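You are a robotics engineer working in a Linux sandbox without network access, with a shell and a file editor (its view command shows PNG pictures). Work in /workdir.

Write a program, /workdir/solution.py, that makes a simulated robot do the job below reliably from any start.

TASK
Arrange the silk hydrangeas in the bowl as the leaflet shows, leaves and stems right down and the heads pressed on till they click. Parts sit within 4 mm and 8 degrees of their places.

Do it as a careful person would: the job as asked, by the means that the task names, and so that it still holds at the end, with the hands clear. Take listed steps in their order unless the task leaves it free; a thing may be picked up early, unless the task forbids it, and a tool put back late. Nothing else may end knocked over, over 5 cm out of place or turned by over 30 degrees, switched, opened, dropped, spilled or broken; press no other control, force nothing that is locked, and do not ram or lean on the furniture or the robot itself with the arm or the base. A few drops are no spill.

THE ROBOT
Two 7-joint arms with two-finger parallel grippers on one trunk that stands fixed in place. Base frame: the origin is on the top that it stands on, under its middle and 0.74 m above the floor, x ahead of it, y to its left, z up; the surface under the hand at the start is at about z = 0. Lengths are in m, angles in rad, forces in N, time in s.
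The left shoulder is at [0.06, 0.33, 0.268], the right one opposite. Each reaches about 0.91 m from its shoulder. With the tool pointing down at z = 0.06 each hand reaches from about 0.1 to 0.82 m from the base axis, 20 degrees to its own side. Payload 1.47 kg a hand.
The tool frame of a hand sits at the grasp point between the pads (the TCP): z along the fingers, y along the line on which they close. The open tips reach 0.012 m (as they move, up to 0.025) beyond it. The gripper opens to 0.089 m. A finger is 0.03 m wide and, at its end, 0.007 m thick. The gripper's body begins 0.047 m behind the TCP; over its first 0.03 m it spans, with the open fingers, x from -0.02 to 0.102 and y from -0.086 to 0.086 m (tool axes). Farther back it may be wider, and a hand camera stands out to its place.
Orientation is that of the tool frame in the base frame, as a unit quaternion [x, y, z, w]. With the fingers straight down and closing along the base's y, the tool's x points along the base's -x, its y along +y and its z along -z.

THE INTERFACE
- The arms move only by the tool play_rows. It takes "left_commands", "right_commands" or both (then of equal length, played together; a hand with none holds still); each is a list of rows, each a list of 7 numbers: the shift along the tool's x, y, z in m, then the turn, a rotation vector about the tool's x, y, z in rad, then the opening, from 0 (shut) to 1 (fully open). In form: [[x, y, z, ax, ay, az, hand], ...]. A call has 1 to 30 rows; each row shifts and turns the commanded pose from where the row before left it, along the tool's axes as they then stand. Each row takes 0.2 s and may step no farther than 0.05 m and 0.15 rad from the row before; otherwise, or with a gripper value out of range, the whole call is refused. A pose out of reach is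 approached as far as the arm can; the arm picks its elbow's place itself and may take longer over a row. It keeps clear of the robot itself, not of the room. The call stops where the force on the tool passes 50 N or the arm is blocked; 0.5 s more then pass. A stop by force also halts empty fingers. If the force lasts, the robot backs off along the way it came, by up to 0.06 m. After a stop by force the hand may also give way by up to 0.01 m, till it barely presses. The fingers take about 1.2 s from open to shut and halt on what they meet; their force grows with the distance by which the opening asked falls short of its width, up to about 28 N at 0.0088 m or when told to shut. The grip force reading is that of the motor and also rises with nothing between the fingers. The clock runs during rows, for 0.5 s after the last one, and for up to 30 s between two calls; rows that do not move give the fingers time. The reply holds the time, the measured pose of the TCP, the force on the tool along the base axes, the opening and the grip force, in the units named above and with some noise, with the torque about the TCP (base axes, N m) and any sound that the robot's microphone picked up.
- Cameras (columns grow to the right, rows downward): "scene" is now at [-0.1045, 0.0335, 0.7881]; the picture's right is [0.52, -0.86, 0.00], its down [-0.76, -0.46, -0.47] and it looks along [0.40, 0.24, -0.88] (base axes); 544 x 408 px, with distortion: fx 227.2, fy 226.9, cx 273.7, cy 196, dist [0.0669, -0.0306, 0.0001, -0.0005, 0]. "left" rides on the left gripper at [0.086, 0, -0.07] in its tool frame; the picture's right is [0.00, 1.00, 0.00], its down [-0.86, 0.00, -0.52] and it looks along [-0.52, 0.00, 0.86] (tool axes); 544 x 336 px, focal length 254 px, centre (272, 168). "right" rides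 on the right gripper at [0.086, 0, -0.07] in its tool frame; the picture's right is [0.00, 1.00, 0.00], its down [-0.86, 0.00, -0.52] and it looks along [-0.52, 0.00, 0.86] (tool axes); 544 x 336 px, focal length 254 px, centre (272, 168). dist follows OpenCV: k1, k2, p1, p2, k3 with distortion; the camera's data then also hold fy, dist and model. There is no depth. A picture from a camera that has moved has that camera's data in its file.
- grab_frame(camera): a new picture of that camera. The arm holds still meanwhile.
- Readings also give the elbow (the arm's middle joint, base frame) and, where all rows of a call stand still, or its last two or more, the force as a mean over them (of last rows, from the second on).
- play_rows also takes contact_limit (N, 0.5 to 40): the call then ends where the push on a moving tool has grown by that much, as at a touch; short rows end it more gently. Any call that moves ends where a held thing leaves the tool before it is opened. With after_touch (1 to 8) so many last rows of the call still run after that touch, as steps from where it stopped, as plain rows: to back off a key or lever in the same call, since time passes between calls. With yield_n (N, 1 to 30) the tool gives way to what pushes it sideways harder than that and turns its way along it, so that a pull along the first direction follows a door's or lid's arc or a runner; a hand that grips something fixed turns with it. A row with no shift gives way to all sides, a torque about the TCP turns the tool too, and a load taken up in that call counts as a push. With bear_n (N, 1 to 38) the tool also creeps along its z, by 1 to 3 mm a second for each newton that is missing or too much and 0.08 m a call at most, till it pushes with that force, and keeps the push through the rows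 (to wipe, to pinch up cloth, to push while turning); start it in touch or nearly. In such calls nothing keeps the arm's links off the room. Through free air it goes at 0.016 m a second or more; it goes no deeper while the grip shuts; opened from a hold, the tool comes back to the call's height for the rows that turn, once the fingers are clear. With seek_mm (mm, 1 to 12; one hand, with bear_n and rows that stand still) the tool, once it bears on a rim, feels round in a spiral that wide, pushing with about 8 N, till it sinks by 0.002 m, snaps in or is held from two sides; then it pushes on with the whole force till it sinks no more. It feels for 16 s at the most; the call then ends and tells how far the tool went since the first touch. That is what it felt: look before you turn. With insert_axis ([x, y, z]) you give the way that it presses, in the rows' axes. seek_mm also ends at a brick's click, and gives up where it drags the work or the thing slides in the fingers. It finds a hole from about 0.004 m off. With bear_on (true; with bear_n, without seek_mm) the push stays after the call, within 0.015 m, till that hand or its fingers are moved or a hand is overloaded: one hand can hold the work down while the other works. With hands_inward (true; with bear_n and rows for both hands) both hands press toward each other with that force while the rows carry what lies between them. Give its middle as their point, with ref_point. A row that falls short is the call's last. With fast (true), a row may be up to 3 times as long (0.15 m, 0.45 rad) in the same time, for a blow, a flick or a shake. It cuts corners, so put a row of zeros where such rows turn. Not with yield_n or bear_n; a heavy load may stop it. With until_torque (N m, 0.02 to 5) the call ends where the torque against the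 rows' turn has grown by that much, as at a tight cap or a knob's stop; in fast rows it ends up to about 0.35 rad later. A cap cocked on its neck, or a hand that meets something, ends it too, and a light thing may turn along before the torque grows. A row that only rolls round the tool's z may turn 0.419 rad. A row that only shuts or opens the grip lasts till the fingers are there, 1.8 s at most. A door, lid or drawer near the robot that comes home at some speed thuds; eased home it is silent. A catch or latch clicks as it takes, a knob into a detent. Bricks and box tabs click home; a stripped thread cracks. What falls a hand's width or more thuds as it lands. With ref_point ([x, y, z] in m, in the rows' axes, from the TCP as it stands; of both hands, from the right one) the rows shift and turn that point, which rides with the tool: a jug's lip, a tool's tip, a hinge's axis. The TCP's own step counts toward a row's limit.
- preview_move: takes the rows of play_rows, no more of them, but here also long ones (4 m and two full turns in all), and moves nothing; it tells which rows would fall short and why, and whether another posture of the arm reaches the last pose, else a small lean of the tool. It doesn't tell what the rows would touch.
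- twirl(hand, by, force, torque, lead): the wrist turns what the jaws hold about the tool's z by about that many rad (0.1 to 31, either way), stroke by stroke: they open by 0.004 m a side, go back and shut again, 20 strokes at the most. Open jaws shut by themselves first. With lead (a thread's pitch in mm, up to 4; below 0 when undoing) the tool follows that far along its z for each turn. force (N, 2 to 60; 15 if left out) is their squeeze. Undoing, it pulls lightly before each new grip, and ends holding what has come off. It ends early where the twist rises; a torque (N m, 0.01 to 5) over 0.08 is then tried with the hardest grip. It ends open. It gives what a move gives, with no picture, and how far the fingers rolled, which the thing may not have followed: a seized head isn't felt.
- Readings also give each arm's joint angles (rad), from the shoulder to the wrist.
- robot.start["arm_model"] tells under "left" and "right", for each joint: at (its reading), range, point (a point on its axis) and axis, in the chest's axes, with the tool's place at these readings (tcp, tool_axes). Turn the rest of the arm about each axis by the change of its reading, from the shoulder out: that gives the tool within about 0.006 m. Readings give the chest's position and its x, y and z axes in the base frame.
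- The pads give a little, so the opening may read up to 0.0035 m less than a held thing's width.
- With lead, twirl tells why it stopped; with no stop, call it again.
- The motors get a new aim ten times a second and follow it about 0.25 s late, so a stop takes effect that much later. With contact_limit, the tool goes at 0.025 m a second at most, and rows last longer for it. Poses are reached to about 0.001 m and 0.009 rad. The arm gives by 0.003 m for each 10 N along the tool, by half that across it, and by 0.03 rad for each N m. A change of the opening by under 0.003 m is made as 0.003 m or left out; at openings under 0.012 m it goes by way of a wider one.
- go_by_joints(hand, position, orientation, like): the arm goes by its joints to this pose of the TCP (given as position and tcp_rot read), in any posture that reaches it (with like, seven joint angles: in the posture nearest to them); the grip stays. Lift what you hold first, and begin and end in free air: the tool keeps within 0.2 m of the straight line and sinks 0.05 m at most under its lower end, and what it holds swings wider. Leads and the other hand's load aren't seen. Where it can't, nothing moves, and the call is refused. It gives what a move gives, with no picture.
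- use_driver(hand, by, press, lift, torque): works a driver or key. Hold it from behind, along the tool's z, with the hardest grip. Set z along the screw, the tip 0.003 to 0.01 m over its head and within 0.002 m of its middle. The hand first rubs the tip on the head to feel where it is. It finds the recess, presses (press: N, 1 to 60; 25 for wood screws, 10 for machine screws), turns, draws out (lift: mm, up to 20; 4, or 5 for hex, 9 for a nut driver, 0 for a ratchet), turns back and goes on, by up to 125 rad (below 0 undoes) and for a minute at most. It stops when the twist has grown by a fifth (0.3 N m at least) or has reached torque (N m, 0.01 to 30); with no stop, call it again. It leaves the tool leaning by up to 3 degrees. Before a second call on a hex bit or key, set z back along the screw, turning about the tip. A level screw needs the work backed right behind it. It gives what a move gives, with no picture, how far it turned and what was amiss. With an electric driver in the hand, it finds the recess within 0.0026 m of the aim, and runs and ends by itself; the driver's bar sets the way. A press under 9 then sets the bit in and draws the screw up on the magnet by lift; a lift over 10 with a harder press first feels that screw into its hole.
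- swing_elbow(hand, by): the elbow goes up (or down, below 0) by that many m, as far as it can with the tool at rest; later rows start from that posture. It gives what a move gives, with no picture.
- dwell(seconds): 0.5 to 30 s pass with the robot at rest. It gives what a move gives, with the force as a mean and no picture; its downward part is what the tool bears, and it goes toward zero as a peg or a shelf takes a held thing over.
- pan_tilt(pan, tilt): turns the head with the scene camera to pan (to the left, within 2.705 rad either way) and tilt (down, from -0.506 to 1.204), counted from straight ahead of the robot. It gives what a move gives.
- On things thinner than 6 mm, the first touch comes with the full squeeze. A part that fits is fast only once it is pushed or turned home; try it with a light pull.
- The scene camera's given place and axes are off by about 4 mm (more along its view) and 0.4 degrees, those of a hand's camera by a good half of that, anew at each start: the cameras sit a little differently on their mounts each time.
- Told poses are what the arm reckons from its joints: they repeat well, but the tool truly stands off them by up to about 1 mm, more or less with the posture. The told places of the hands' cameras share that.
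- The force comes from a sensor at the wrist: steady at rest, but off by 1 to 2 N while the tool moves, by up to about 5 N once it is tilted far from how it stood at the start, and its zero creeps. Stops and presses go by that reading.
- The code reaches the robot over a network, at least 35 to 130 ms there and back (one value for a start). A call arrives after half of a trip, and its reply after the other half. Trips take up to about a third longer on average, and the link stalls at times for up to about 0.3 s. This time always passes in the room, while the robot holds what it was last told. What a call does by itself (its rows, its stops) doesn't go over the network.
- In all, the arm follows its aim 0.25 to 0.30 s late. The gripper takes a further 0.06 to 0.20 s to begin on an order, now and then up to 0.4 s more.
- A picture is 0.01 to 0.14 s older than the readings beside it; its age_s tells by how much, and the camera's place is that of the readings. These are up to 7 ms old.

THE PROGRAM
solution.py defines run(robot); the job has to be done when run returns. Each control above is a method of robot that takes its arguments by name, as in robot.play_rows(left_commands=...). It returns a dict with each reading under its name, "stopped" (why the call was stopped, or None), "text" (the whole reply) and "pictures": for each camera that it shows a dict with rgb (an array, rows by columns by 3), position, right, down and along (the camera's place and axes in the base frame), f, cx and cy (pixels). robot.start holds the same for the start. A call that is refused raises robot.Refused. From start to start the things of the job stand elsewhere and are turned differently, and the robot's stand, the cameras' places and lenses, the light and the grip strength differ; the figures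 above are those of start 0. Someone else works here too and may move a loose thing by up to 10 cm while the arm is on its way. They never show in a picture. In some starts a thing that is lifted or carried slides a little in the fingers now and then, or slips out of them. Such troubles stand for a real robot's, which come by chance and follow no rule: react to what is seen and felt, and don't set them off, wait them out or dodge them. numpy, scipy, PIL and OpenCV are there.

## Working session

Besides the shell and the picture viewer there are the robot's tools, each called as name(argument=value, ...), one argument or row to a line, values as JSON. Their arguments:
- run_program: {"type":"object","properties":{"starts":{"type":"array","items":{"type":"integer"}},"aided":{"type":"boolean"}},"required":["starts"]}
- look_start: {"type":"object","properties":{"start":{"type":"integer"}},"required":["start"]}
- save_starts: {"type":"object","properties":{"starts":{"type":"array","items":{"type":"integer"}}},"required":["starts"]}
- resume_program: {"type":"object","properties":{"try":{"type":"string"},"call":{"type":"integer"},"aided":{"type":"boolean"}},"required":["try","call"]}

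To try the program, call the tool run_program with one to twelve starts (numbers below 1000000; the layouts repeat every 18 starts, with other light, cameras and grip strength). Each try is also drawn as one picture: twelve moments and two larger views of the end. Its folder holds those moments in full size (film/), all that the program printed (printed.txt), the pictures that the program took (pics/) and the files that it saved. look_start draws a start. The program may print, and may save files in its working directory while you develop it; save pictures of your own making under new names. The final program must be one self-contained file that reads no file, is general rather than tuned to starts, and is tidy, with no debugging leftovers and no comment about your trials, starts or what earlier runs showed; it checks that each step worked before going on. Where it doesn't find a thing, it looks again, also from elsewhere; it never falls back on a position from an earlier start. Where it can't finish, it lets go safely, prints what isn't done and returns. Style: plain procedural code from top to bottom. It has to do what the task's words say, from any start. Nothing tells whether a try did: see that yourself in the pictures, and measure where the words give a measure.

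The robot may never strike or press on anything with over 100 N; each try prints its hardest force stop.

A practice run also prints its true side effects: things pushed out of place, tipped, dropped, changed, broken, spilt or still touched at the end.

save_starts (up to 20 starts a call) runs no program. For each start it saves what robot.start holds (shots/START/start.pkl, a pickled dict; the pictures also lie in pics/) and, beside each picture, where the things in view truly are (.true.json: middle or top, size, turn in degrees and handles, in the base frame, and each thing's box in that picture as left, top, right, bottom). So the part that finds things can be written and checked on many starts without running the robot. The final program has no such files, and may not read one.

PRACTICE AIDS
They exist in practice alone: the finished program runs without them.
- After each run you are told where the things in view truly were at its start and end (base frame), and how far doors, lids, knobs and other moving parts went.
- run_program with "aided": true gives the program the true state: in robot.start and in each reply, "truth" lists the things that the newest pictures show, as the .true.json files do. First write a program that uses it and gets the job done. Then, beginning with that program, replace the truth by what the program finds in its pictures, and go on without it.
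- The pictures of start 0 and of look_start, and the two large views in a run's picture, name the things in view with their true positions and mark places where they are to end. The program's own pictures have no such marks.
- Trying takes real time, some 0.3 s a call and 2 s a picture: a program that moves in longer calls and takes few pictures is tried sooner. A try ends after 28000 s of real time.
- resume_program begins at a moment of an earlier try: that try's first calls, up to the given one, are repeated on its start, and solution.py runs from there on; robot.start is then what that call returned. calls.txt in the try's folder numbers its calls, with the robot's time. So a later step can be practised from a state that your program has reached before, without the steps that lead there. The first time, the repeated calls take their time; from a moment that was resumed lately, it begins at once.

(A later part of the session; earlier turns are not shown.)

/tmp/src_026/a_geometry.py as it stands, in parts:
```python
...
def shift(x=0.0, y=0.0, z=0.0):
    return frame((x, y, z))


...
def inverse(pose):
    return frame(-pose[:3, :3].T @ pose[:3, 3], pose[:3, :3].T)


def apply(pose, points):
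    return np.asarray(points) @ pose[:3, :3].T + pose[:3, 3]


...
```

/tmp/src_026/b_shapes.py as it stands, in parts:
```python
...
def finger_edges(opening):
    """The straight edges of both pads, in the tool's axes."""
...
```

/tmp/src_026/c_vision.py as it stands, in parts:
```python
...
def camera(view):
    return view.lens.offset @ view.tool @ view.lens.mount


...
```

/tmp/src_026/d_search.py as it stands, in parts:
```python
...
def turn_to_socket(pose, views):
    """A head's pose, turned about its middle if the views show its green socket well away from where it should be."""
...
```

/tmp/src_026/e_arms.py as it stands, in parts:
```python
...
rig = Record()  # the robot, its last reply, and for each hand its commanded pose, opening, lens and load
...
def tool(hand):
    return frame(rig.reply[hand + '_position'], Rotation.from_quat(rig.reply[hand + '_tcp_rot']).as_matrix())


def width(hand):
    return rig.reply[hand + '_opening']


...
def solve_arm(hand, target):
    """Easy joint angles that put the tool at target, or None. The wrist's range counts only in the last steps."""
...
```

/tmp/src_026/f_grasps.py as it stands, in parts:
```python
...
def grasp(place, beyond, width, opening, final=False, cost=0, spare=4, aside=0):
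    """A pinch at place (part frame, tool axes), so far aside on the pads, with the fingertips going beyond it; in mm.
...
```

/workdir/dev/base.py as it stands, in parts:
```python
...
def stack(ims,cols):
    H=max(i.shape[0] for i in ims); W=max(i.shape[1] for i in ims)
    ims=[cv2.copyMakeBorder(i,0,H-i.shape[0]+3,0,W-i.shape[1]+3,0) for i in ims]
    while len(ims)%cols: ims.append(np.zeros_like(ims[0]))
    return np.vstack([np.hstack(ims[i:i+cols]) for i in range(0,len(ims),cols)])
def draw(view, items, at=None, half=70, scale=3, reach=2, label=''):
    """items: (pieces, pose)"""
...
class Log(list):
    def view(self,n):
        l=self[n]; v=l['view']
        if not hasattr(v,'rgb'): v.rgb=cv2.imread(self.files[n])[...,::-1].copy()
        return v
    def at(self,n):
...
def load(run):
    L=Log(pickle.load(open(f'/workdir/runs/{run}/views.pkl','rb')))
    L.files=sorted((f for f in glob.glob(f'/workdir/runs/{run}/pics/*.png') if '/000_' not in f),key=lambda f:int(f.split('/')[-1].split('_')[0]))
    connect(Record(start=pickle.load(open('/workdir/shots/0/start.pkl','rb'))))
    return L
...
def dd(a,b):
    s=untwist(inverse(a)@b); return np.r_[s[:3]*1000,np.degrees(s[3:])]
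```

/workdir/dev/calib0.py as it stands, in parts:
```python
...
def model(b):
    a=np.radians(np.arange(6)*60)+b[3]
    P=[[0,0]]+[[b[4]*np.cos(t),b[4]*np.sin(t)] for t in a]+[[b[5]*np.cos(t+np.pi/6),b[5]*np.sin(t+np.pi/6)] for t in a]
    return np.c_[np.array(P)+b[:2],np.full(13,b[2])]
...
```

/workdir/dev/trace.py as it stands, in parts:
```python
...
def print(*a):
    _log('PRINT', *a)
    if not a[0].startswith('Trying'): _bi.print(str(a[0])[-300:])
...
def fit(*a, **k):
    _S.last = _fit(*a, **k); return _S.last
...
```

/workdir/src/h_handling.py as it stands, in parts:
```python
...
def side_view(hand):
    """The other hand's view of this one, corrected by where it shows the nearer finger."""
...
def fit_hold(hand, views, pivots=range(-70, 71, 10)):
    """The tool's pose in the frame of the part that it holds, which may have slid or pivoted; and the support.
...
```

```bash
cd /workdir; for s in 1 3 14 16 19 20 21 32 34 37 38; do echo "== $s"; awk '$1>440' runs/027_start$s/out.txt | grep -E "DROP|MAKE_ROOM|PRINT|SET_DOWN|seat .* head" | grep -v "slipped out" | cut -c1-110 | sed 's/Trying again: //; s/PRINT //; s/  */ /g' | sed -E 's/(seat [a-z]+ head (True|False)).*/\1/' | tr '\n' ';'; echo; done
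```

```text
== 1
 517.4 DROP white head 0 0.17 [320.1 663.8 230.8]; 545.4 DROP white head 0 0.02 [240.2 662.4 88.1]; 591.5 seat white head True; 604.2 DROP white head 1 0.06 [313.9 633.4 117.7]; 659.9 the right hand missed the white head.; 687.0 the right hand missed the white head.; 712.7 the right hand missed the white head.; 755.6 the right hand missed the white head.; 780.9 the right hand missed the white head.; 805.4 the right hand missed the white head.; 829.5 the right hand missed the white head.; 853.8 the right hand missed the white head.; 949.2 seat white head True;1058.5 Giving up: no loose white head was found.;1058.5 Not in place: white head, blue head, blue head, blue head, pink head.;
== 3
 519.6 DROP white head 0 0.15 [242.6 663.9 210.2]; 547.1 DROP white head 0 0.03 [322.3 663.6 97.1]; 598.1 seat white head True; 609.9 DROP white head 1 0.13 [164.8 661.5 176. ]; 718.3 seat white head True; 830.9 Giving up: no loose white head was found.; 830.9 Not in place: white head, blue head, blue head, blue head, pink head.;
== 14
 496.8 DROP white head 0 0.08 [321.3 663.8 140.5]; 524.5 DROP white head 0 0.14 [241.3 664.1 207.9]; 569.0 seat white head True; 580.4 DROP white head 1 0.12 [293.3 659.1 175.3]; 689.8 seat white head True; 798.3 Giving up: no loose white head was found.; 798.3 Not in place: white head, blue head, blue head, blue head, pink head.;
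== 16
 535.3 DROP white head 0 0.03 [321.8 663.5 96.8]; 566.7 DROP white head 0 0.08 [241.5 662.6 149.3]; 622.4 seat white head True; 739.5 Giving up: no loose white head was found.; 739.5 Not in place: white head, white head, blue head, blue head, blue head, pink head.;
== 19
 530.8 DROP white head 0 0.02 [321.6 664.9 88.3]; 561.0 DROP white head 0 0.13 [241.8 663.6 197.5]; 610.7 seat white head True; 624.0 DROP white head 1 0.17 [336.4 630.6 230.9]; 727.6 seat white head True; 837.8 Giving up: no loose white head was found.; 837.8 Not in place: white head, blue head, blue head, blue head, pink head.;
== 20
 511.7 DROP white head 0 0.10 [321.4 662.9 165.4]; 541.3 DROP white head 0 0.06 [241.5 662.3 126.3]; 591.2 seat white head True; 706.2 Giving up: no loose white head was found.; 706.2 Not in place: white head, white head, blue head, blue head, blue head, pink head.;
== 21
 536.2 the short stem shifted in the fingers.; 598.5 DROP white head 0 0.08 [321.7 663.1 139.8]; 630.0 DROP white head 0 0.07 [242. 662.9 133.1]; 678.6 seat white head True; 796.2 Giving up: no loose white head was found.; 796.2 Not in place: white head, white head, blue head, blue head, blue head, pink head.;
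== 32
 531.2 DROP white head 0 0.11 [240.1 663.7 176.2]; 562.6 DROP white head 0 0.14 [322. 663.8 205.2]; 609.0 seat white head True; 726.6 Giving up: no loose white head was found.; 726.6 Not in place: white head, white head, blue head, blue head, blue head, pink head.;
== 34
 530.5 DROP white head 0 0.20 [321.2 663.7 260.3]; 558.0 DROP white head 0 0.16 [242.2 663.1 224.4]; 601.0 seat white head True; 612.5 DROP white head 1 0.16 [262.6 636.2 212.1]; 716.3 seat white head True; 731.2 DROP white head 2 0.09 [286.7 627.7 142.9]; 829.1 seat white head True; 837.7 DROP blue head 3 0.08 [242.1 583.9 140.6]; 890.3 seat blue head True; 898.9 DROP blue head 4 0.03 [241.7 504.3 99.8]; 949.5 seat blue head True;1027.3 seat blue head True;1052.2 seat pink head True;1070.5 The arrangement is complete.;
== 37
 535.5 DROP white head 0 0.12 [322. 663.4 185.6]; 564.3 DROP white head 0 0.18 [241.4 663.8 243.7]; 607.3 seat white head True; 618.2 DROP white head 1 0.16 [235.8 635.8 215.4]; 724.7 seat white head True; 835.0 Giving up: no loose white head was found.; 835.0 Not in place: white head, blue head, blue head, blue head, pink head.;
== 38
 513.3 DROP white head 0 0.16 [241.2 663.3 221.1]; 541.4 DROP white head 0 0.17 [321.4 663.6 233.2]; 588.6 seat white head True; 601.7 DROP white head 1 0.13 [304.1 636.7 186.3]; 647.0 seat white head True; 659.7 DROP white head 2 0.16 [275.3 687. 215.3]; 777.1 seat white head True; 786.7 DROP blue head 3 0.17 [241.2 584.9 236.1]; 834.3 seat blue head True; 843.9 DROP blue head 4 0.08 [242.5 503.9 143.5]; 957.5 seat blue head True;1047.2 seat blue head True;1073.3 seat pink head True;1090.9 The arrangement is complete.;
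```

```bash
cd /workdir; awk '$1>560' runs/027_start2/out.txt | cut -c1-170 | head -120
```

```text
 564.8    close left True 52.3 27.4 [-0.6  0.   0.1]
 566.0 DROP white head 0 0.11 [241.8 662.9 175.7]
 569.1 PRINT Trying again: the white head slipped out of the left hand.
 569.1 survey [250.7 657.5 236.2] view 123 cpu 37
 581.3    found white head [308.2 635.9  35.7] 0 no truth
 581.3    found white head [257.1 632.5  37.6] 122 ERR [ 0.1  0.5 -2.4] tilt 122.2/122
 581.3 PICK white head ('left', 14, 0, [322.0, 504.0, 49.0], 'tilt 0')
 587.6    refit pick_up v127 1 0.80 [-0.7  0.1 -0.6 -0.   0.  -0. ] no truth
 587.6    refit pick_up v127 5 0.89 [-0.2  0.   0.   0.  -0.   0. ] no truth
 593.1    close left True 52.3 27.6 [-0.7 -0.1  0.4]
 601.0    hold inspect v130 3 0.19 [-0.3 -0.  -0.6 -0.  -0.  -0. ] no truth
 609.6    hold inspect v132 4 0.19 [-0.1  0.1  0.1  0.   0.  -0. ] no truth
 609.6 SET_DOWN left
 619.3   play set_down left False {'contact_limit': 4} [ 0.   0.3 -5.4 -0.1 -0.1 -0.1] [-0.7 -0.5  1.4] []
 622.4 PRINT Trying again: the white head in the left hand could not be made out.
 622.4 survey [321.8 503.8  65.8] view 133 cpu 40
 634.4    found white head [321.1 503.6  48.6] 0 no truth
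 634.4 PICK white head ('left', 14, 0, [321.0, 504.0, 49.0], 'tilt 0')
 639.8    refit pick_up v137 1 0.80 [-0.3  0.2 -0.7 -0.   0.   0. ] no truth
 639.8    refit pick_up v137 5 0.87 [-0.1  0.2 -0.3 -0.   0.  -0. ] no truth
 645.2    close left True 52.1 27.9 [ 0.8 -2.6  0.4]
 659.0    hold inspect v140 3 0.58 [ 0.8 -0.2  0.  -1.3 -1.9 -0.1] no truth
 659.0   put_in [-60.0, 0.0, 30.0] yaw -180
 664.7    sink 7 high 1.9 False [ 1.1 -0.9] [-0.5 -0.5  2.1] True
 668.1   play sink left False {'step': 0.004, 'contact_limit': 22} [  4.2   1.2 -13.6  -0.3   0.6   0.2] [ 0.1 -1.7  2.5] ['heard: snap']
 668.1    sink 22 high 0.7 True [-0.7 -0.4] [ 0.1 -1.7  2.5] True
 669.0    release [ 0.7 -3.3  0.3]
 671.4    seat white head True v142 0.46 [-0.3 -0.8  0.2  0.  -0.   0. ] no truth
 671.4 PICK white head ('left', 88, 0, [257.0, 632.0, 38.0], 'tilt 25')
 679.7    refit pick_up v143 1 0.62 [ 0.8 -0.8 -0.2  0.  -0.   0. ] ERR [ 0.7 -0.1 -1.5] tilt 122.2/122
 679.7    refit pick_up v143 5 0.59 [ 0.8 -0.2 -0.5 -0.   0.   0. ] ERR [ 0.3  0.4 -1.4] tilt 122.2/122
 685.3   play pick_up left False {'contact_limit': 5} [  0.9  -0.8 -12.1   0.1  -0.   -0. ] [-0.6  0.4  0.8] []
 688.8 PRINT Trying again: the white head was not gripped.
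 688.8 survey [257.1 632.5  37.6] view 144 cpu 45
 700.4    found white head [256.7 632.4  38.8] 122 ERR [-0.3  0.4 -1.2] tilt 122.2/122
 700.4 PICK white head ('left', 88, 0, [257.0, 632.0, 39.0], 'tilt 25')
 706.3    refit pick_up v148 1 0.49 [ 0.2 -0.8 -0.7  0.   0.   0. ] ERR [ 0.6  0.5 -0.6] tilt 122.2/122
 706.3    refit pick_up v148 5 0.56 [ 0.3 -0.2 -0.3  0.   0.  -0. ] ERR [-0.   0.4 -0.7] tilt 122.2/122
 711.7   play pick_up left False {'contact_limit': 5} [  0.2   0.5 -10.9  -0.1  -0.1  -0. ] [-0.4  0.4  1. ] []
 715.2 PRINT Trying again: the white head was not gripped.
 715.2 survey [256.7 632.4  38.8] view 149 cpu 49
 726.1    found white head [256.8 632.   38.5] 122 ERR [-0.2  0.  -1.5] tilt 122.2/122
 726.1 PICK white head ('left', 88, 0, [308.0, 636.0, 36.0], 'tilt 25')
 733.4    refit pick_up v153 1 0.75 [-0.  -0.2 -0.8  0.  -0.  -0. ] no truth
 733.4    refit pick_up v153 5 0.76 [ 0.1 -0.1 -0.3 -0.  -0.  -0. ] no truth
 738.9   play pick_up left False {'contact_limit': 5} [-0.3 -0.7 -8.4  0.  -0.   0. ] [-0.1 -0.1  1.1] []
 742.4 PRINT Trying again: the white head was not gripped.
 742.4 survey [308.2 635.9  35.7] view 154 cpu 53
 753.3    found white head [308.7 636.1  35.3] 0 no truth
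 753.3 PICK white head ('left', 88, 0, [309.0, 636.0, 35.0], 'tilt 25')
 758.8    refit pick_up v158 1 0.69 [-0.2 -1.3  0.2  0.  -0.   0. ] no truth
 758.8    refit pick_up v158 5 0.75 [-0.1 -0.2  0.4 -0.  -0.   0. ] no truth
 764.2   play pick_up left False {'contact_limit': 5} [ 0.7  0.3 -8.6  0.   0.1 -0.1] [ 0.1  0.4 -0.3] []
 767.8 PRINT Trying again: the white head was not gripped.
 780.1 CHECK_BOWL v162 [297.  288.3  73.1] 0.13 []
 780.1 survey [308.7 636.1  35.3] view 162 cpu 59
 793.3    found white head [308.2 636.3  35.6] 0 no truth
 793.3 PICK white head ('left', 88, 0, [257.0, 632.0, 39.0], 'tilt 25')
 802.4    refit pick_up v166 1 0.66 [ 0.2 -0.6 -0.5  0.  -0.   0. ] ERR [ 0.5  0.  -1. ] tilt 122.2/122
 802.4    refit pick_up v166 5 0.62 [ 0.6 -0.3 -0.1  0.   0.  -0. ] ERR [ 0.  -0.3 -0.9] tilt 122.2/122
 807.8   play pick_up left False {'contact_limit': 5} [  0.4   0.5 -11.4   0.   -0.1  -0.2] [-0.9 -0.9  1.8] []
 811.3 PRINT Trying again: the white head was not gripped.
 811.3 survey [256.8 632.   38.5] view 167 cpu 62
 822.7    found white head [256.9 631.8  38.5] 122 ERR [-0.1 -0.2 -1.5] tilt 122.2/122
 822.7 PICK white head ('left', 88, 0, [257.0, 632.0, 39.0], 'tilt 25')
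 827.1    refit pick_up v171 1 0.53 [ 0.1 -0.5 -0.8  0.   0.   0. ] ERR [ 0.7  0.1 -1. ] tilt 122.2/122
 827.1    refit pick_up v171 5 0.60 [ 0.5 -0.  -0.5  0.   0.  -0. ] ERR [-0.  -0.1 -0.8] tilt 122.2/122
 832.5   play pick_up left False {'contact_limit': 5} [  0.3   0.4 -11.1  -0.2   0.2   0.1] [-0.9  0.4  1.3] []
 835.9 PRINT Trying again: the white head was not gripped.
 835.9 survey [256.9 631.8  38.5] view 172 cpu 65
 846.7    found white head [256.6 631.7  38.7] 122 ERR [-0.4 -0.3 -1.3] tilt 122.2/122
 846.7 PICK white head ('left', 88, 0, [308.0, 636.0, 36.0], 'tilt 25')
 852.4    refit pick_up v176 1 0.65 [ 0.5 -0.8 -1.   0.  -0.  -0. ] no truth
 852.4    refit pick_up v176 5 0.77 [ 0.1 -0.3 -0.2 -0.  -0.  -0. ] no truth
 857.9   play pick_up left False {'contact_limit': 5} [-0.4 -0.4 -8.4  0.2  0.1 -0.1] [0.2 1.6 1. ] []
 861.5 PRINT Trying again: the white head was not gripped.
 861.5 survey [308.2 636.3  35.6] view 177 cpu 68
 873.2    found white head [308.8 636.1  34.9] 0 no truth
 873.2 PICK white head ('left', 88, 0, [257.0, 632.0, 39.0], 'tilt 25')
 881.0    refit pick_up v181 1 0.64 [-0.1 -0.8 -0.6  0.  -0.   0. ] ERR [ 0.6 -0.1 -1. ] tilt 122.2/122
 881.0    refit pick_up v181 5 0.62 [ 0.4 -0.3 -0.4  0.   0.   0. ] ERR [-0.1 -0.3 -0.7] tilt 122.2/122
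 886.4   play pick_up left False {'contact_limit': 5} [ -0.1  -0.5 -11.5   0.1  -0.   -0. ] [-1.5  0.5  1.4] []
 890.0 PRINT Trying again: the white head was not gripped.
 890.0 survey [256.6 631.7  38.7] view 182 cpu 70
 901.5    found white head [256.8 631.9  38.2] 122 ERR [-0.2 -0.1 -1.8] tilt 122.2/122
 901.5 PICK white head ('left', 88, 0, [257.0, 632.0, 38.0], 'tilt 25')
 905.7    refit pick_up v186 1 0.51 [-0.1 -1.  -0.9  0.   0.   0. ] ERR [ 1.   0.2 -1.5] tilt 122.2/122
 905.7    refit pick_up v186 5 0.56 [ 0.4 -0.3 -0.6  0.   0.  -0. ] ERR [ 0.3  0.1 -1.2] tilt 122.2/122
 911.2   play pick_up left False {'contact_limit': 5} [ -0.1   0.7 -11.6  -0.1  -0.   -0.3] [-1.8  0.2  0.9] []
 914.7 PRINT Trying again: the white head was not gripped.
 923.2 CHECK_BOWL v190 [297.  288.3  73.1] 0.13 []
 923.2 survey [256.8 631.9  38.2] view 190 cpu 74
 933.9    found white head [256.9 631.7  38.6] 122 ERR [-0.1 -0.3 -1.4] tilt 122.2/122
 933.9 PICK white head ('left', 88, 0, [257.0, 632.0, 39.0], 'tilt 25')
 942.0    refit pick_up v194 1 0.66 [-0.2 -0.8 -0.8  0.  -0.   0. ] ERR [ 0.9  0.1 -1.1] tilt 122.2/122
 942.0    refit pick_up v194 5 0.65 [ 0.5 -0.2 -0.2  0.   0.  -0. ] ERR [ 0.  -0.4 -0.9] tilt 122.2/122
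 947.5   play pick_up left False {'contact_limit': 5} [  1.1   0.7 -11.4   0.2  -0.1  -0.1] [-0.7 -0.8  1.8] []
 951.0 PRINT Trying again: the white head was not gripped.
 951.0 survey [256.9 631.7  38.6] view 195 cpu 77
 962.8    found white head [256.9 631.9  38.6] 122 ERR [-0.1 -0.1 -1.4] tilt 122.2/122
 962.8 PICK white head ('left', 88, 0, [257.0, 632.0, 39.0], 'tilt 25')
 967.2    refit pick_up v199 1 0.53 [ 0.2 -0.7 -1.   0.   0.   0. ] ERR [ 0.9  0.3 -0.6] tilt 122.2/122
 967.2    refit pick_up v199 5 0.59 [ 0.6 -0.2 -0.5  0.   0.  -0. ] ERR [ 0.1 -0.  -0.6] tilt 122.2/122
 972.9   play pick_up left False {'contact_limit': 5} [ -0.3   0.6 -10.9  -0.5  -0.2   0.1] [-0.5  0.5  1.1] []
 976.4 PRINT Trying again: the white head was not gripped.
 976.4 survey [256.9 631.9  38.6] view 200 cpu 79
 987.3    found white head [256.9 632.   38.3] 122 ERR [-0.1 -0.  -1.7] tilt 122.2/122
 987.3 PICK white head ('left', 88, 0, [257.0, 632.0, 38.0], 'tilt 25')
 994.0    refit pick_up v204 1 0.62 [-0.2 -1.1 -0.6  0.  -0.   0. ] ERR [ 1.1  0.1 -1.6] tilt 122.2/122
 994.0    refit pick_up v204 5 0.63 [ 0.5 -0.3 -0.2  0.   0.   0. ] ERR [ 0.  -0.2 -1.3] tilt 122.2/122
 999.5   play pick_up left False {'contact_limit': 5} [  0.6   0.  -11.9   0.2   0.1   0.1] [-0.3 -0.6  1.6] []
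1003.0 PRINT Trying again: the white head was not gripped.
1003.0 survey [256.9 632.   38.3] view 205 cpu 82
1015.2    found white head [256.8 632.   38.8] 122 ERR [-0.2 -0.  -1.2] tilt 122.2/122
1015.2 PICK white head ('left', 88, 0, [257.0, 632.0, 39.0], 'tilt 25')
1020.0    refit pick_up v209 1 0.45 [-0.1 -0.7 -1.   0.   0.  -0. ] ERR [ 0.8  0.5 -0.8] tilt 122.2/122
1020.0    refit pick_up v209 5 0.58 [ 0.6 -0.2 -0.5  0.   0.  -0. ] ERR [ 0.  -0.  -0.4] tilt 122.2/122
1025.6   play pick_up left False {'contact_limit': 5} [  0.1  -0.1 -11.1  -0.1  -0.    0.2] [-1.1 -0.5  1.7] []
1029.1 PRINT Trying again: the white head was not gripped.
1029.1 survey [256.8 632.   38.8] view 210 cpu 85
```

```bash
cd /workdir; awk '$1>604 && $1<950' runs/027_start1/out.txt | cut -c1-170 | head -90; cat dev/u18.py; cat dev/u33.py
```

```text
 604.2 DROP white head 1 0.06 [313.9 633.4 117.7]
 607.3 PRINT Trying again: the white head slipped out of the left hand.
 607.3 survey [323.3 643.3 177.6] view 128 cpu 43
 618.7    found white head [327.6 633.9  38.8] 147 ERR [ 0.6  0.9 -1.2] tilt 147.1/145
 618.7 PICK white head ('left', 88, 0, [328.0, 634.0, 39.0], 'tilt 0')
 627.7    refit pick_up v132 1 0.64 [-0.4 -0.6  0.1 -0.   0.  -0. ] ERR [ 0.2  1.3 -1.6] tilt 147.1/145
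 627.7    refit pick_up v132 5 0.73 [-0.2  0.3 -0.3  0.   0.   0. ] ERR [ 0.5  0.8 -0.8] tilt 147.1/145
 633.1    close left True 52.8 27.6 [-0.7  0.4 -0.2]
 645.4    hold inspect v135 3 0.30 [-0.2 -0.5  1.1  0.   0.  -0. ] ERR [-0.3  0.1 -1.9] tilt 147.4/146
 645.4 HANDOVER left
 656.1    hold hand_over v137 2 0.58 [-0.   0.5 -1.7 -0.4  0.4  0. ] ERR [ 0.3 -0.1  0.4] tilt 139.0/141
 657.2   play hand_over right False {} [ -2.1  -3.8 -41.   -0.   -0.3  -0.9] [ 0.2 -0.2  0.3] ['right hand out of reach, approached as far as the arm can: row 1 (row 1: j
 659.9 PRINT Trying again: the right hand missed the white head.
 672.6    hold inspect v140 3 0.40 [-0.7  0.5 -0.8 -0.1  0.7 -0. ] ERR [ 1.6  0.9 -0.4] tilt 146.6/148
 672.6 HANDOVER left
 683.9   play hand_over right False {} [-3.6 -8.7 -3.3 -0.2 -0.  -0.4] [ 0.4 -0.1  0.4] ['right hand out of reach, approached as far as the arm can: row 2 (row 2: joint 7
 683.9    hold hand_over v142 2 0.54 [-0.3  0.1  0.6  0.9  0.3  0. ] ERR [ 0.3 -0.1 -0.4] tilt 138.3/140
 685.0   play hand_over right False {} [ -3.5  -9.1 -43.2  -0.8   0.2   0.3] [0.2 0.  0.4] ['right hand out of reach, approached as far as the arm can: row 1 (row 1: join
 687.0 PRINT Trying again: the right hand missed the white head.
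 698.9    hold inspect v145 3 0.37 [-0.1  0.2 -0.3  0.7  0.   0.1] ERR [ 0.9  0.8 -1.2] tilt 148.2/148
 698.9 HANDOVER left
 709.7    hold hand_over v147 2 0.54 [-0.5  1.5  0.1  1.2  0.1  0. ] ERR [ 0.7 -0.6 -0.6] tilt 138.4/139
 710.7   play hand_over right False {} [ -1.3  -2.9 -46.5  -0.9   0.3   0.2] [ 0.4 -0.3  0.2] ['right hand out of reach, approached as far as the arm can: row 1 (row 1: j
 712.7 PRINT Trying again: the right hand missed the white head.
 721.8   REFUSED go_by_joints it found no way there; nothing moved
 721.8   swing right False [-112.2    0.7    1.4   -2.6   -0.1 -179.7] []
 729.0 CHECK_BOWL v150 [297.  287.7  73.3] 0.16 []
 731.6   play make_way right False {} [239.3 276.7  -4.2  -0.3   0.1  -0.1] [0.5 0.  1. ] ['right hand out of reach, approached as far as the arm can: row 2 (row 2: the a
 742.3    hold inspect v152 3 0.00 [ 0.   0.3 -0.8  0.   0.   0. ] ERR [ 0.3  0.8 -1.8] tilt 149.4/148
 742.3 HANDOVER left
 752.7   play hand_over right True {} [-1.2 -1.9 -0.3  0.2 -0.1 -0.1] [ 0.2 -0.1  0.4] ['right hand out of reach, approached as far as the arm can: row 2 (row 2: joint 7 
 752.7    hold hand_over v154 2 0.62 [ 0.4  0.1 -1.3 -0.1 -0.1 -0. ] ERR [ 0.9 -0.5 -0. ] tilt 138.7/134
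 753.8   play hand_over right False {} [ -1.5  -4.5 -41.1  -0.1  -0.   -0.2] [ 0.2 -0.2  0.4] ['right hand out of reach, approached as far as the arm can: row 1 (row 1: j
 755.6 PRINT Trying again: the right hand missed the white head.
 766.8    hold inspect v157 3 0.05 [-0.  -0.4  0.4  0.   0.   0. ] ERR [ 0.9  1.  -1.3] tilt 149.4/148
 766.8 HANDOVER left
 777.9   play hand_over right False {} [-1.2 -3.1 -0.2 -0.2  0.   0.2] [ 0.2 -0.2  0.4] ['right hand out of reach, approached as far as the arm can: row 2 (row 2: joint 7
 777.9    hold hand_over v159 2 0.62 [-0.3  0.5  0.2 -0.   0.1  0. ] ERR [ 1.1 -1.  -0.9] tilt 138.8/134
 779.0   play hand_over right False {} [ -1.4  -3.7 -38.7   0.1   0.1  -0.3] [ 0.2 -0.1  0.4] ['right hand out of reach, approached as far as the arm can: row 1 (row 1: j
 780.9 PRINT Trying again: the right hand missed the white head.
 792.7    hold inspect v162 3 0.06 [-0.1 -0.1  0.1  0.   0.   0. ] ERR [ 0.5  0.3 -1.5] tilt 149.4/148
 792.7 HANDOVER left
 802.5   play hand_over right False {} [-1.2 -3.4 -0.6  0.3 -0.3 -0. ] [ 0.1 -0.3  0.4] ['right hand out of reach, approached as far as the arm can: row 2 (row 2: joint 7
 802.5    hold hand_over v164 2 0.62 [-0.4 -0.1 -0.1 -0.8  0.5  0. ] ERR [ 0.7 -0.7 -0.3] tilt 138.5/134
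 803.5   play hand_over right False {} [ -0.6  -2.8 -42.6   0.3  -0.1  -0.8] [0.2 0.  0.4] ['right hand out of reach, approached as far as the arm can: row 1 (row 1: join
 805.4 PRINT Trying again: the right hand missed the white head.
 816.4    hold inspect v167 3 0.00 [ 0.1  0.2 -0.9 -0.   0.   0. ] ERR [ 1.4  0.9 -0.7] tilt 148.6/148
 816.4 HANDOVER left
 826.6   play hand_over right False {} [-3.2 -6.1 -2.2  0.3 -0.3 -0.2] [ 0.  -0.3  0.5] ['right hand out of reach, approached as far as the arm can: row 2 (row 2: joint 7
 826.6    hold hand_over v169 2 0.62 [-0.3 -0.4  0.9 -0.5  0.1  0. ] ERR [ 1.3 -0.9 -0.3] tilt 138.4/134
 827.7   play hand_over right False {} [ -2.9  -5.7 -44.4   0.2   0.   -0.4] [ 0.2 -0.2  0.4] ['right hand out of reach, approached as far as the arm can: row 1 (row 1: j
 829.5 PRINT Trying again: the right hand missed the white head.
 840.6    hold inspect v172 3 0.11 [ 0.1 -0.3 -0.3 -0.   0.   0. ] ERR [ 1.3  1.3 -0.9] tilt 147.9/147
 840.6 HANDOVER left
 850.9   play hand_over right False {} [-4.1 -8.6 -2.2  0.1 -0.2 -0.1] [0.2 0.  0.2] ['right hand out of reach, approached as far as the arm can: row 2 (row 2: joint 7 at
 850.9    hold hand_over v174 2 0.46 [-0.3 -0.1  0.5 -0.3 -0.   0.1] ERR [ 1.6 -1.3 -0.2] tilt 138.1/133
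 851.9   play hand_over right False {} [ -4.1  -8.6 -46.6   0.    0.3  -0.5] [ 0.1 -0.2  0.5] ['right hand out of reach, approached as far as the arm can: row 1 (row 1: j
 853.8 PRINT Trying again: the right hand missed the white head.
 863.6   REFUSED go_by_joints it found no way there; nothing moved
 863.6   swing right False [-112.4    0.3    1.     3.3    0.   179.9] []
 870.9 CHECK_BOWL v177 [297.  287.7  73.3] 0.16 []
 873.0   play make_way right False {} [251.8 289.2  -4.4  -0.1   0.1   0.1] [0.6 0.2 0.7] ['right hand out of reach, approached as far as the arm can: row 2 (row 2: the a
 883.8    hold inspect v179 3 0.00 [-0.5  0.9  0.2 -0.   0.   0. ] ERR [-0.1  0.3 -1.6] tilt 147.6/143
 883.8 HANDOVER left
 896.3    hold hand_over v181 2 0.38 [ 0.9 -1.7 -2.  -1.   0.6  0.1] ERR [-1.7  0.2  0.8] tilt 140.7/152
 901.3    close right True 53.2 27.8 [ 1.  -0.6  3.1]
 915.5    hold inspect v184 3 0.50 [-2.6  1.2  2.2 -0.5  9.8  0.4] ERR [ 0.2  0.6 -2. ] tilt 97.2/99
 915.5 HANDOVER right
 924.5    hold hand_over v186 2 0.50 [ 0.  -0.   0.3 -0.5  0.2 -0. ] ERR [-0.1  0.8 -1.6] tilt 49.4/50
 929.5    close left True 52.0 27.9 [ 0.  -0.7  2.3]
 939.7    hold inspect v189 3 0.68 [ 0.2 -0.4 -0.9 -0.2  0.1  0.1] ERR [ 0.8  0.5 -0.3] tilt 0.4/1
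 939.7   put_in [30.0, 52.0, 30.0] yaw -180
 944.2    sink 7 high 1.9 False [ 0.7 -0.5] [-0.2  0.5  1.2] True
 946.8   play sink left False {'step': 0.004, 'contact_limit': 22} [  4.7  -0.6 -13.3  -0.3   0.3  -0.1] [0.2 1.  2.5] ['heard: snap']
 946.8    sink 22 high 0.5 True [-0.4  0.3] [0.2 1.  2.5] True
 946.8    release [0.2 1.  2.5]
 949.2    seat white head True v191 0.58 [ 0.4  0.6  0.7 -0.   0.   0. ] ERR [-0.2  0.8 -1.2] tilt 0.0/0
 949.2 survey [337.  587.7  73.3] view 192 cpu 56
# run:n,n,n@x,y,z[,half]  crops round a point
exec(open('/workdir/dev/base.py').read())
ims=[]
for a in sys.argv[1:]:
    run,r=a.split(':'); ns,p=r.split('@'); L=load(run); p=[float(x) for x in p.split(',')]; half=int(p[3]) if len(p)>3 else 80
    for n in map(int,ns.split(',')):
        v=L.at(n); ims.append(draw(v,[],np.array(p[:3])*MM,half=half,scale=160/half,label=run[4:]+' '+str(n)))
cv2.imwrite('/workdir/dev/v.png',stack(ims,4))
import sys,glob,re,collections
for s in sys.argv[2:]:
    f=f'/workdir/runs/{sys.argv[1]}_start{s}/out.txt'; C=collections.OrderedDict(); pick=None; last=''
    for l in open(f):
        r=l[7:].strip()
        if r.startswith('PICK'): pick=re.sub(r', \[.*\]','',r[10:]); info=''; where=re.findall(r'\[.*\]',r)
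        elif r.startswith('play pick_up'): info+=' short %s'%r.split('[')[1].split()[2]
        elif r.startswith('close'): info+=' '+' '.join(r.split()[2:4])
        elif r.startswith('refit pick_up') and ' 1 ' in r[:24]: n=r.split()[2]
        elif r.startswith('PRINT Trying') and 'slipped' not in r and 'shifted in the f' not in r:
            k=(pick,r[20:60]); C.setdefault(k,[]).append((l[:6].strip(),n,where,info))
    print('==',s)
    for k,v in C.items(): print('  ',len(v),*k,*v[-1])
```

```bash
cd /workdir; cat > dev/u46.py <<'E'
exec(open('/workdir/dev/base.py').read())
L = load('027_start1')
print(np.array(rig.model['right']['range']))
for n in (136, 141, 146, 180):
    L.at(n); a = np.array(rig.reply['right_joint angles']); t = tool('right')
    print(n, np.round(a, 2).tolist(), [None if (s := solve_arm('right', t @ shift(z=z))) is None else np.round(s, 2).tolist() for z in (0, 0.08)])
L = load('027_start2'); ims = []
for n in (128, 129, 130, 131, 132, 138, 139, 140):
    v = L.at(n); p = rig.load['left']; pose = rig.lens['left'].offset @ tool('left') @ inverse(p.hold)
    print(n, L[n]['hand'], L[n]['who'], fit(p.shape.pieces[1:], pose, [v], [1.5]*3+[0.1]*3, reaches=(4,2))[1])
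    ims.append(draw(v, [(p.shape.pieces[1:], pose)], apply(pose, (0, 0, 0.01)), half=40, scale=4, label=str(n)))
cv2.imwrite('dev/v.png', stack(ims, 4))
E
python3 dev/u46.py
```

```text
[[-3.1  3.1]
 [-2.   2.1]
 [-3.1  3.1]
 [-0.1  3.2]
 [-3.1  3.1]
 [-1.7  3.1]
 [-3.1  3.1]]
136 [-1.03, -0.88, 0.9, 2.51, 1.52, 1.86, 3.06] [[0.78, -0.53, -0.46, 2.57, 0.93, 0.91, -2.93], [1.45, -0.52, -0.87, 2.59, 0.94, 0.52, -2.93]]
141 [-1.16, -1.0, 0.94, 2.51, 1.57, 2.0, 3.05] [[0.79, -0.53, -0.49, 2.58, 0.92, 0.91, -2.93], [1.46, -0.53, -0.89, 2.6, 0.94, 0.52, -2.93]]
146 [-1.13, -0.98, 0.94, 2.49, 1.56, 1.97, 3.06] [[0.77, -0.51, -0.45, 2.56, 0.93, 0.91, -2.93], [1.44, -0.5, -0.86, 2.57, 0.94, 0.54, -2.93]]
180 [0.3, -0.43, -0.05, 2.56, 1.14, 1.07, -2.36] [[0.44, -0.44, -0.18, 2.57, 1.1, 1.02, -2.33], [0.61, -0.27, -0.12, 2.55, 1.33, 0.83, -2.45]]
128 right inspect 0.6923076923076923
129 right inspect 0.6923076923076923
130 left inspect 0.0
131 right inspect 0.6923076923076923
132 left inspect 0.0
138 right inspect 0.6538461538461539
139 right inspect 0.6923076923076923
140 left inspect 0.0
```

View /workdir/dev/v.png

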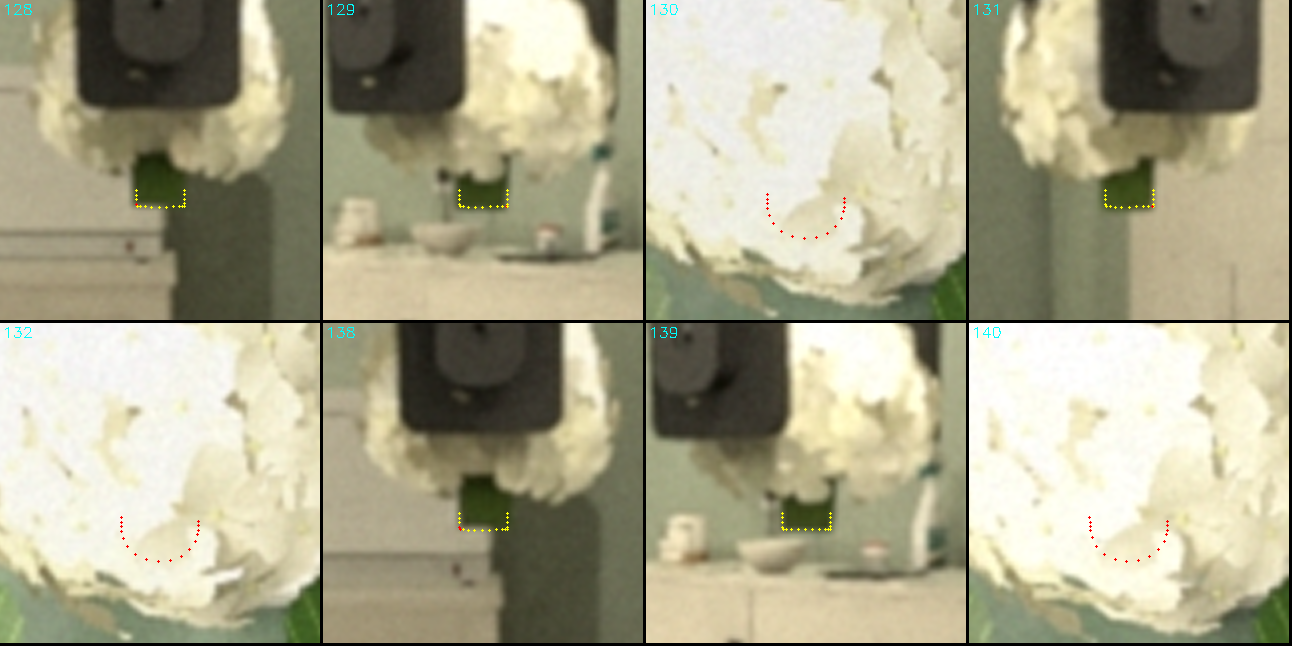

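```bash
cd /workdir; cat > dev/u47.py <<'E'
exec(open('/workdir/dev/base.py').read())
L = load('027_start2'); ims = []
for ns in ((128, 129, 130), (138, 139, 140)):
    L.at(ns[-1]); views = [L.view(n) for n in ns]; hand = 'left'
    part, pose = rig.load[hand], rig.lens[hand].offset @ tool(hand)
    pieces, pinch, expected = part.shape.pieces, pose @ part.grasp.pinch, pose @ inverse(part.hold)
    ball, s = fit(pieces[:1], expected, views, (2, 0.4, 3, 0.1, 0.1, 0.1), pinch); print('ball', dd(expected, ball), s)
    for guess, angle in ((ball, 2), (ball, 8), (turn_to_socket(ball, views), 8)):
        seen = fit(pieces, guess, views, [2, 0.4, 3] + [angle] * 3, pinch, (8, 4, 2, 2))[0]
        print(dd(expected, guess), dd(expected, seen), [round(fit(pieces[1:], seen, [view], [0.1] * 6, reaches=(2,))[1], 2) for view in views])
        if angle == 2: ims += [draw(v, [(pieces, seen)], apply(seen, (0, 0, 0.02)), half=50 if i < 2 else 110, scale=3.5 if i < 2 else 1.6) for i, v in enumerate(views)]
cv2.imwrite('dev/v.png', stack(ims, 3))
E
python3 dev/u47.py; grep -h "hold inspect" runs/02[23]_*/out.txt | awk '$1>480' | awk '{print $6}' | sort | uniq -c | head -20; grep -h "made out" runs/0{17,19,22,23,25,27}_*/out.txt | wc -l
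```

```text
ball [-0.2  0.  -0.4 -0.  -0.  -0. ] 0.38650306748466257
[-0.2  0.  -0.4 -0.  -0.  -0. ] [-0.6 -0.2 -0.2 -0.3  0.1 -0.1] [np.float64(0.65), np.float64(0.69), np.float64(0.0)]
[-0.2  0.  -0.4 -0.  -0.  -0. ] [-0.3 -0.4 -0.2 -1.2  0.2  0.1] [np.float64(0.65), np.float64(0.69), np.float64(0.0)]
[-0.2  0.  -0.4 -0.  -0.  -0. ] [-0.3 -0.4 -0.2 -1.2  0.2  0.1] [np.float64(0.65), np.float64(0.69), np.float64(0.0)]
ball [ 0.2  0.3  0.2  0.  -0.  -0. ] 0.3655913978494624
[ 0.2  0.3  0.2  0.  -0.  -0. ] [ 0.3  0.4  0.2 -0.2 -0.  -0.1] [np.float64(0.65), np.float64(0.69), np.float64(0.0)]
[ 0.2  0.3  0.2  0.  -0.  -0. ] [ 0.8  0.1 -0.  -0.5 -2.1 -0.9] [np.float64(0.65), np.float64(0.69), np.float64(0.0)]
[ 0.2  0.3  0.2  0.  -0.  -0. ] [ 0.8  0.1 -0.  -0.5 -2.1 -0.9] [np.float64(0.65), np.float64(0.69), np.float64(0.0)]
      1 0.38
      1 0.46
      4 0.50
     14 0.54
      6 0.58
     10 0.62
     20 0.65
      2 0.68
    112 0.69
      2 0.70
      4 0.71
      2 0.73
      2 0.74
      3 0.75
      1 0.76
      2 0.77
      1 0.79
2
```

View /workdir/dev/v.png

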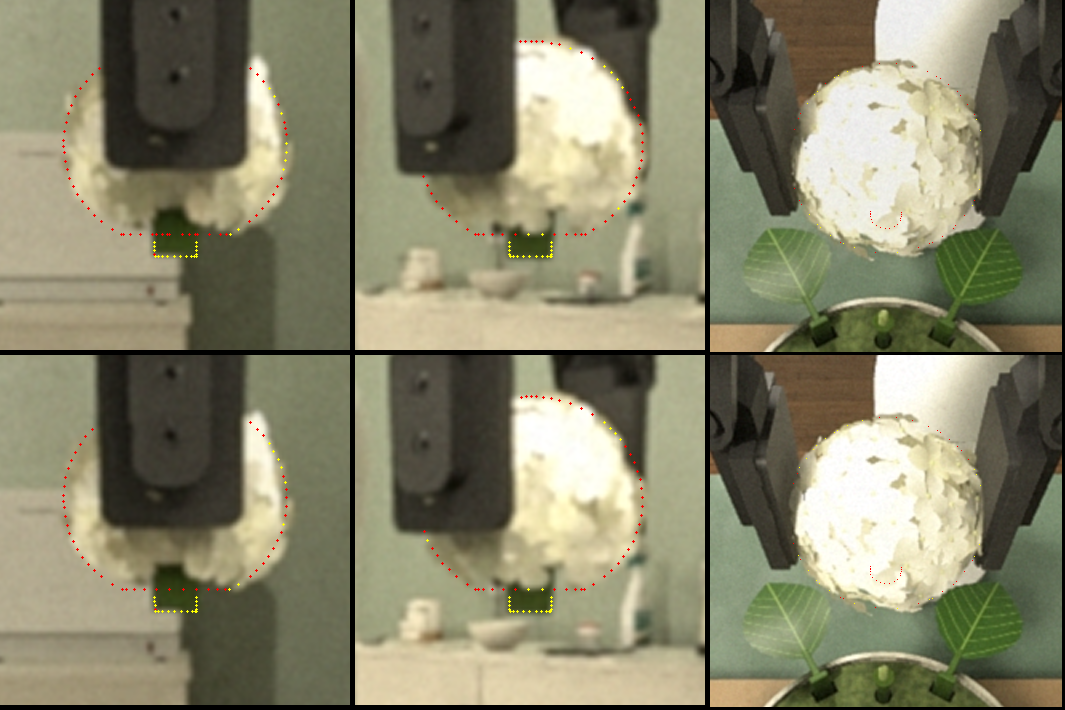

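```bash
cd /workdir; cat > dev/u48.py <<'E'
exec(open('/workdir/dev/base.py').read())
L = load('027_start2'); ims = []
for n in (128, 129, 131, 138, 139):
    view = L.at(n); hand = 'left'
    pose, edges = rig.lens[hand].offset @ tool(hand), finger_edges(width(hand))
    nearer = edges[edges[:, 0, 1] * apply(inverse(pose), camera(view)[:3, 3])[1] > 0]
    seen, support = fit([('dark', nearer)], pose, [view], (1.5, 0.1, 1.5, 0.1, 0.3, 0.1), reaches=(4, 2, 2))
    print(n, dd(pose, seen), support)
    ims.append(draw(view, [([('dark', nearer)], seen)], apply(pose, (0, 0, 0.01)), half=40, scale=4, label=str(n)))
cv2.imwrite('dev/v.png', stack(ims, 3))
E
python3 dev/u48.py
```

```text
128 [-0.3  0.   0.6  0.   0.   0. ] 0.6
129 [ 0.2 -0.   0.1  0.  -0.   0. ] 0.5
131 [-0.  -0.   0.1  0.   0.  -0. ] 0.5
138 [-0.1  0.   0.4  0.   0.   0. ] 0.6
139 [ 0.2 -0.   0.1  0.  -0.   0. ] 0.5
```

View /workdir/dev/v.png

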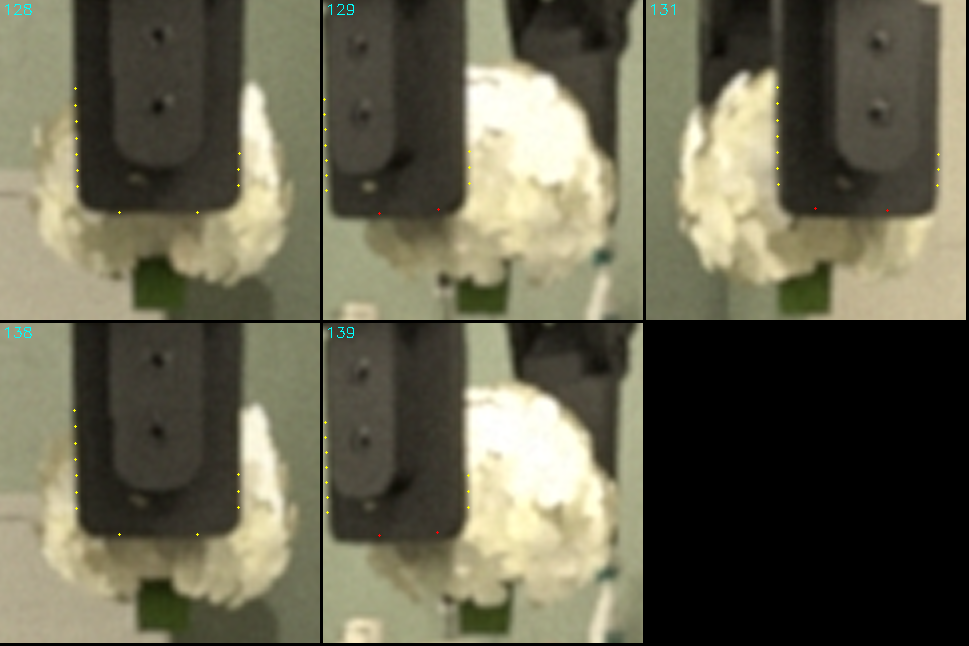

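```bash
cd /workdir; cat > dev/u47.py <<'E'
exec(open('/workdir/dev/base.py').read())
L = load('027_start2'); ims = []
for ns in ((128, 129, 130), (138, 139, 140)):
    views = []
    for n in ns[:2]:
        v = L.at(n); globals()['look'] = lambda h: v; views.append(side_view('left'))
    views.append(L.at(ns[-1])); hand = 'left'
    part, pose = rig.load[hand], rig.lens[hand].offset @ tool(hand)
    print(fit_hold('left', views)[1])
    pieces, pinch, expected = part.shape.pieces, pose @ part.grasp.pinch, pose @ inverse(part.hold)
    ball, s = fit(pieces[:1], expected, views, (2, 0.4, 3, 0.1, 0.1, 0.1), pinch); print('ball', dd(expected, ball), s)
    for guess, angle in ((ball, 2), (ball, 8), (turn_to_socket(ball, views), 8)):
        seen = fit(pieces, guess, views, [2, 0.4, 3] + [angle] * 3, pinch, (8, 4, 2, 2))[0]
        print(dd(expected, guess), dd(expected, seen), [round(float(fit(pieces[1:], seen, [view], [0.1] * 6, reaches=(2,))[1]), 2) for view in views])
        if angle == 2: ims += [draw(v, [(pieces, seen)], apply(seen, (0, 0, 0.01)), half=25 if i < 2 else 110, scale=7 if i < 2 else 1.6) for i, v in enumerate(views)]
cv2.imwrite('dev/v.png', stack(ims, 3))
E
python3 dev/u47.py
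```

```text
0.19230769230769232
ball [-0.3 -0.  -0.6 -0.  -0.  -0. ] 0.38650306748466257
[-0.3 -0.  -0.6 -0.  -0.  -0. ] [-0.4 -0.3 -0.4 -0.5 -0.2 -0.1] [0.19, 0.69, 0.0]
[-0.3 -0.  -0.6 -0.  -0.  -0. ] [ 0.3 -0.9 -0.4 -2.  -1.8 -1.1] [0.19, 0.69, 0.0]
[-0.3 -0.  -0.6 -0.  -0.  -0. ] [ 0.3 -0.9 -0.4 -2.  -1.8 -1.1] [0.19, 0.69, 0.0]
0.5769230769230769
ball [ 0.   0.2 -0.1 -0.  -0.  -0. ] 0.3563218390804598
[ 0.   0.2 -0.1 -0.  -0.  -0. ] [ 0.1  0.3 -0.2 -0.1 -0.2 -0.1] [0.31, 0.69, 0.0]
[ 0.   0.2 -0.1 -0.  -0.  -0. ] [ 0.8 -0.2  0.  -1.3 -1.9 -0.1] [0.58, 0.69, 0.0]
[ 0.   0.2 -0.1 -0.  -0.  -0. ] [ 0.8 -0.2  0.  -1.3 -1.9 -0.1] [0.58, 0.69, 0.0]
```

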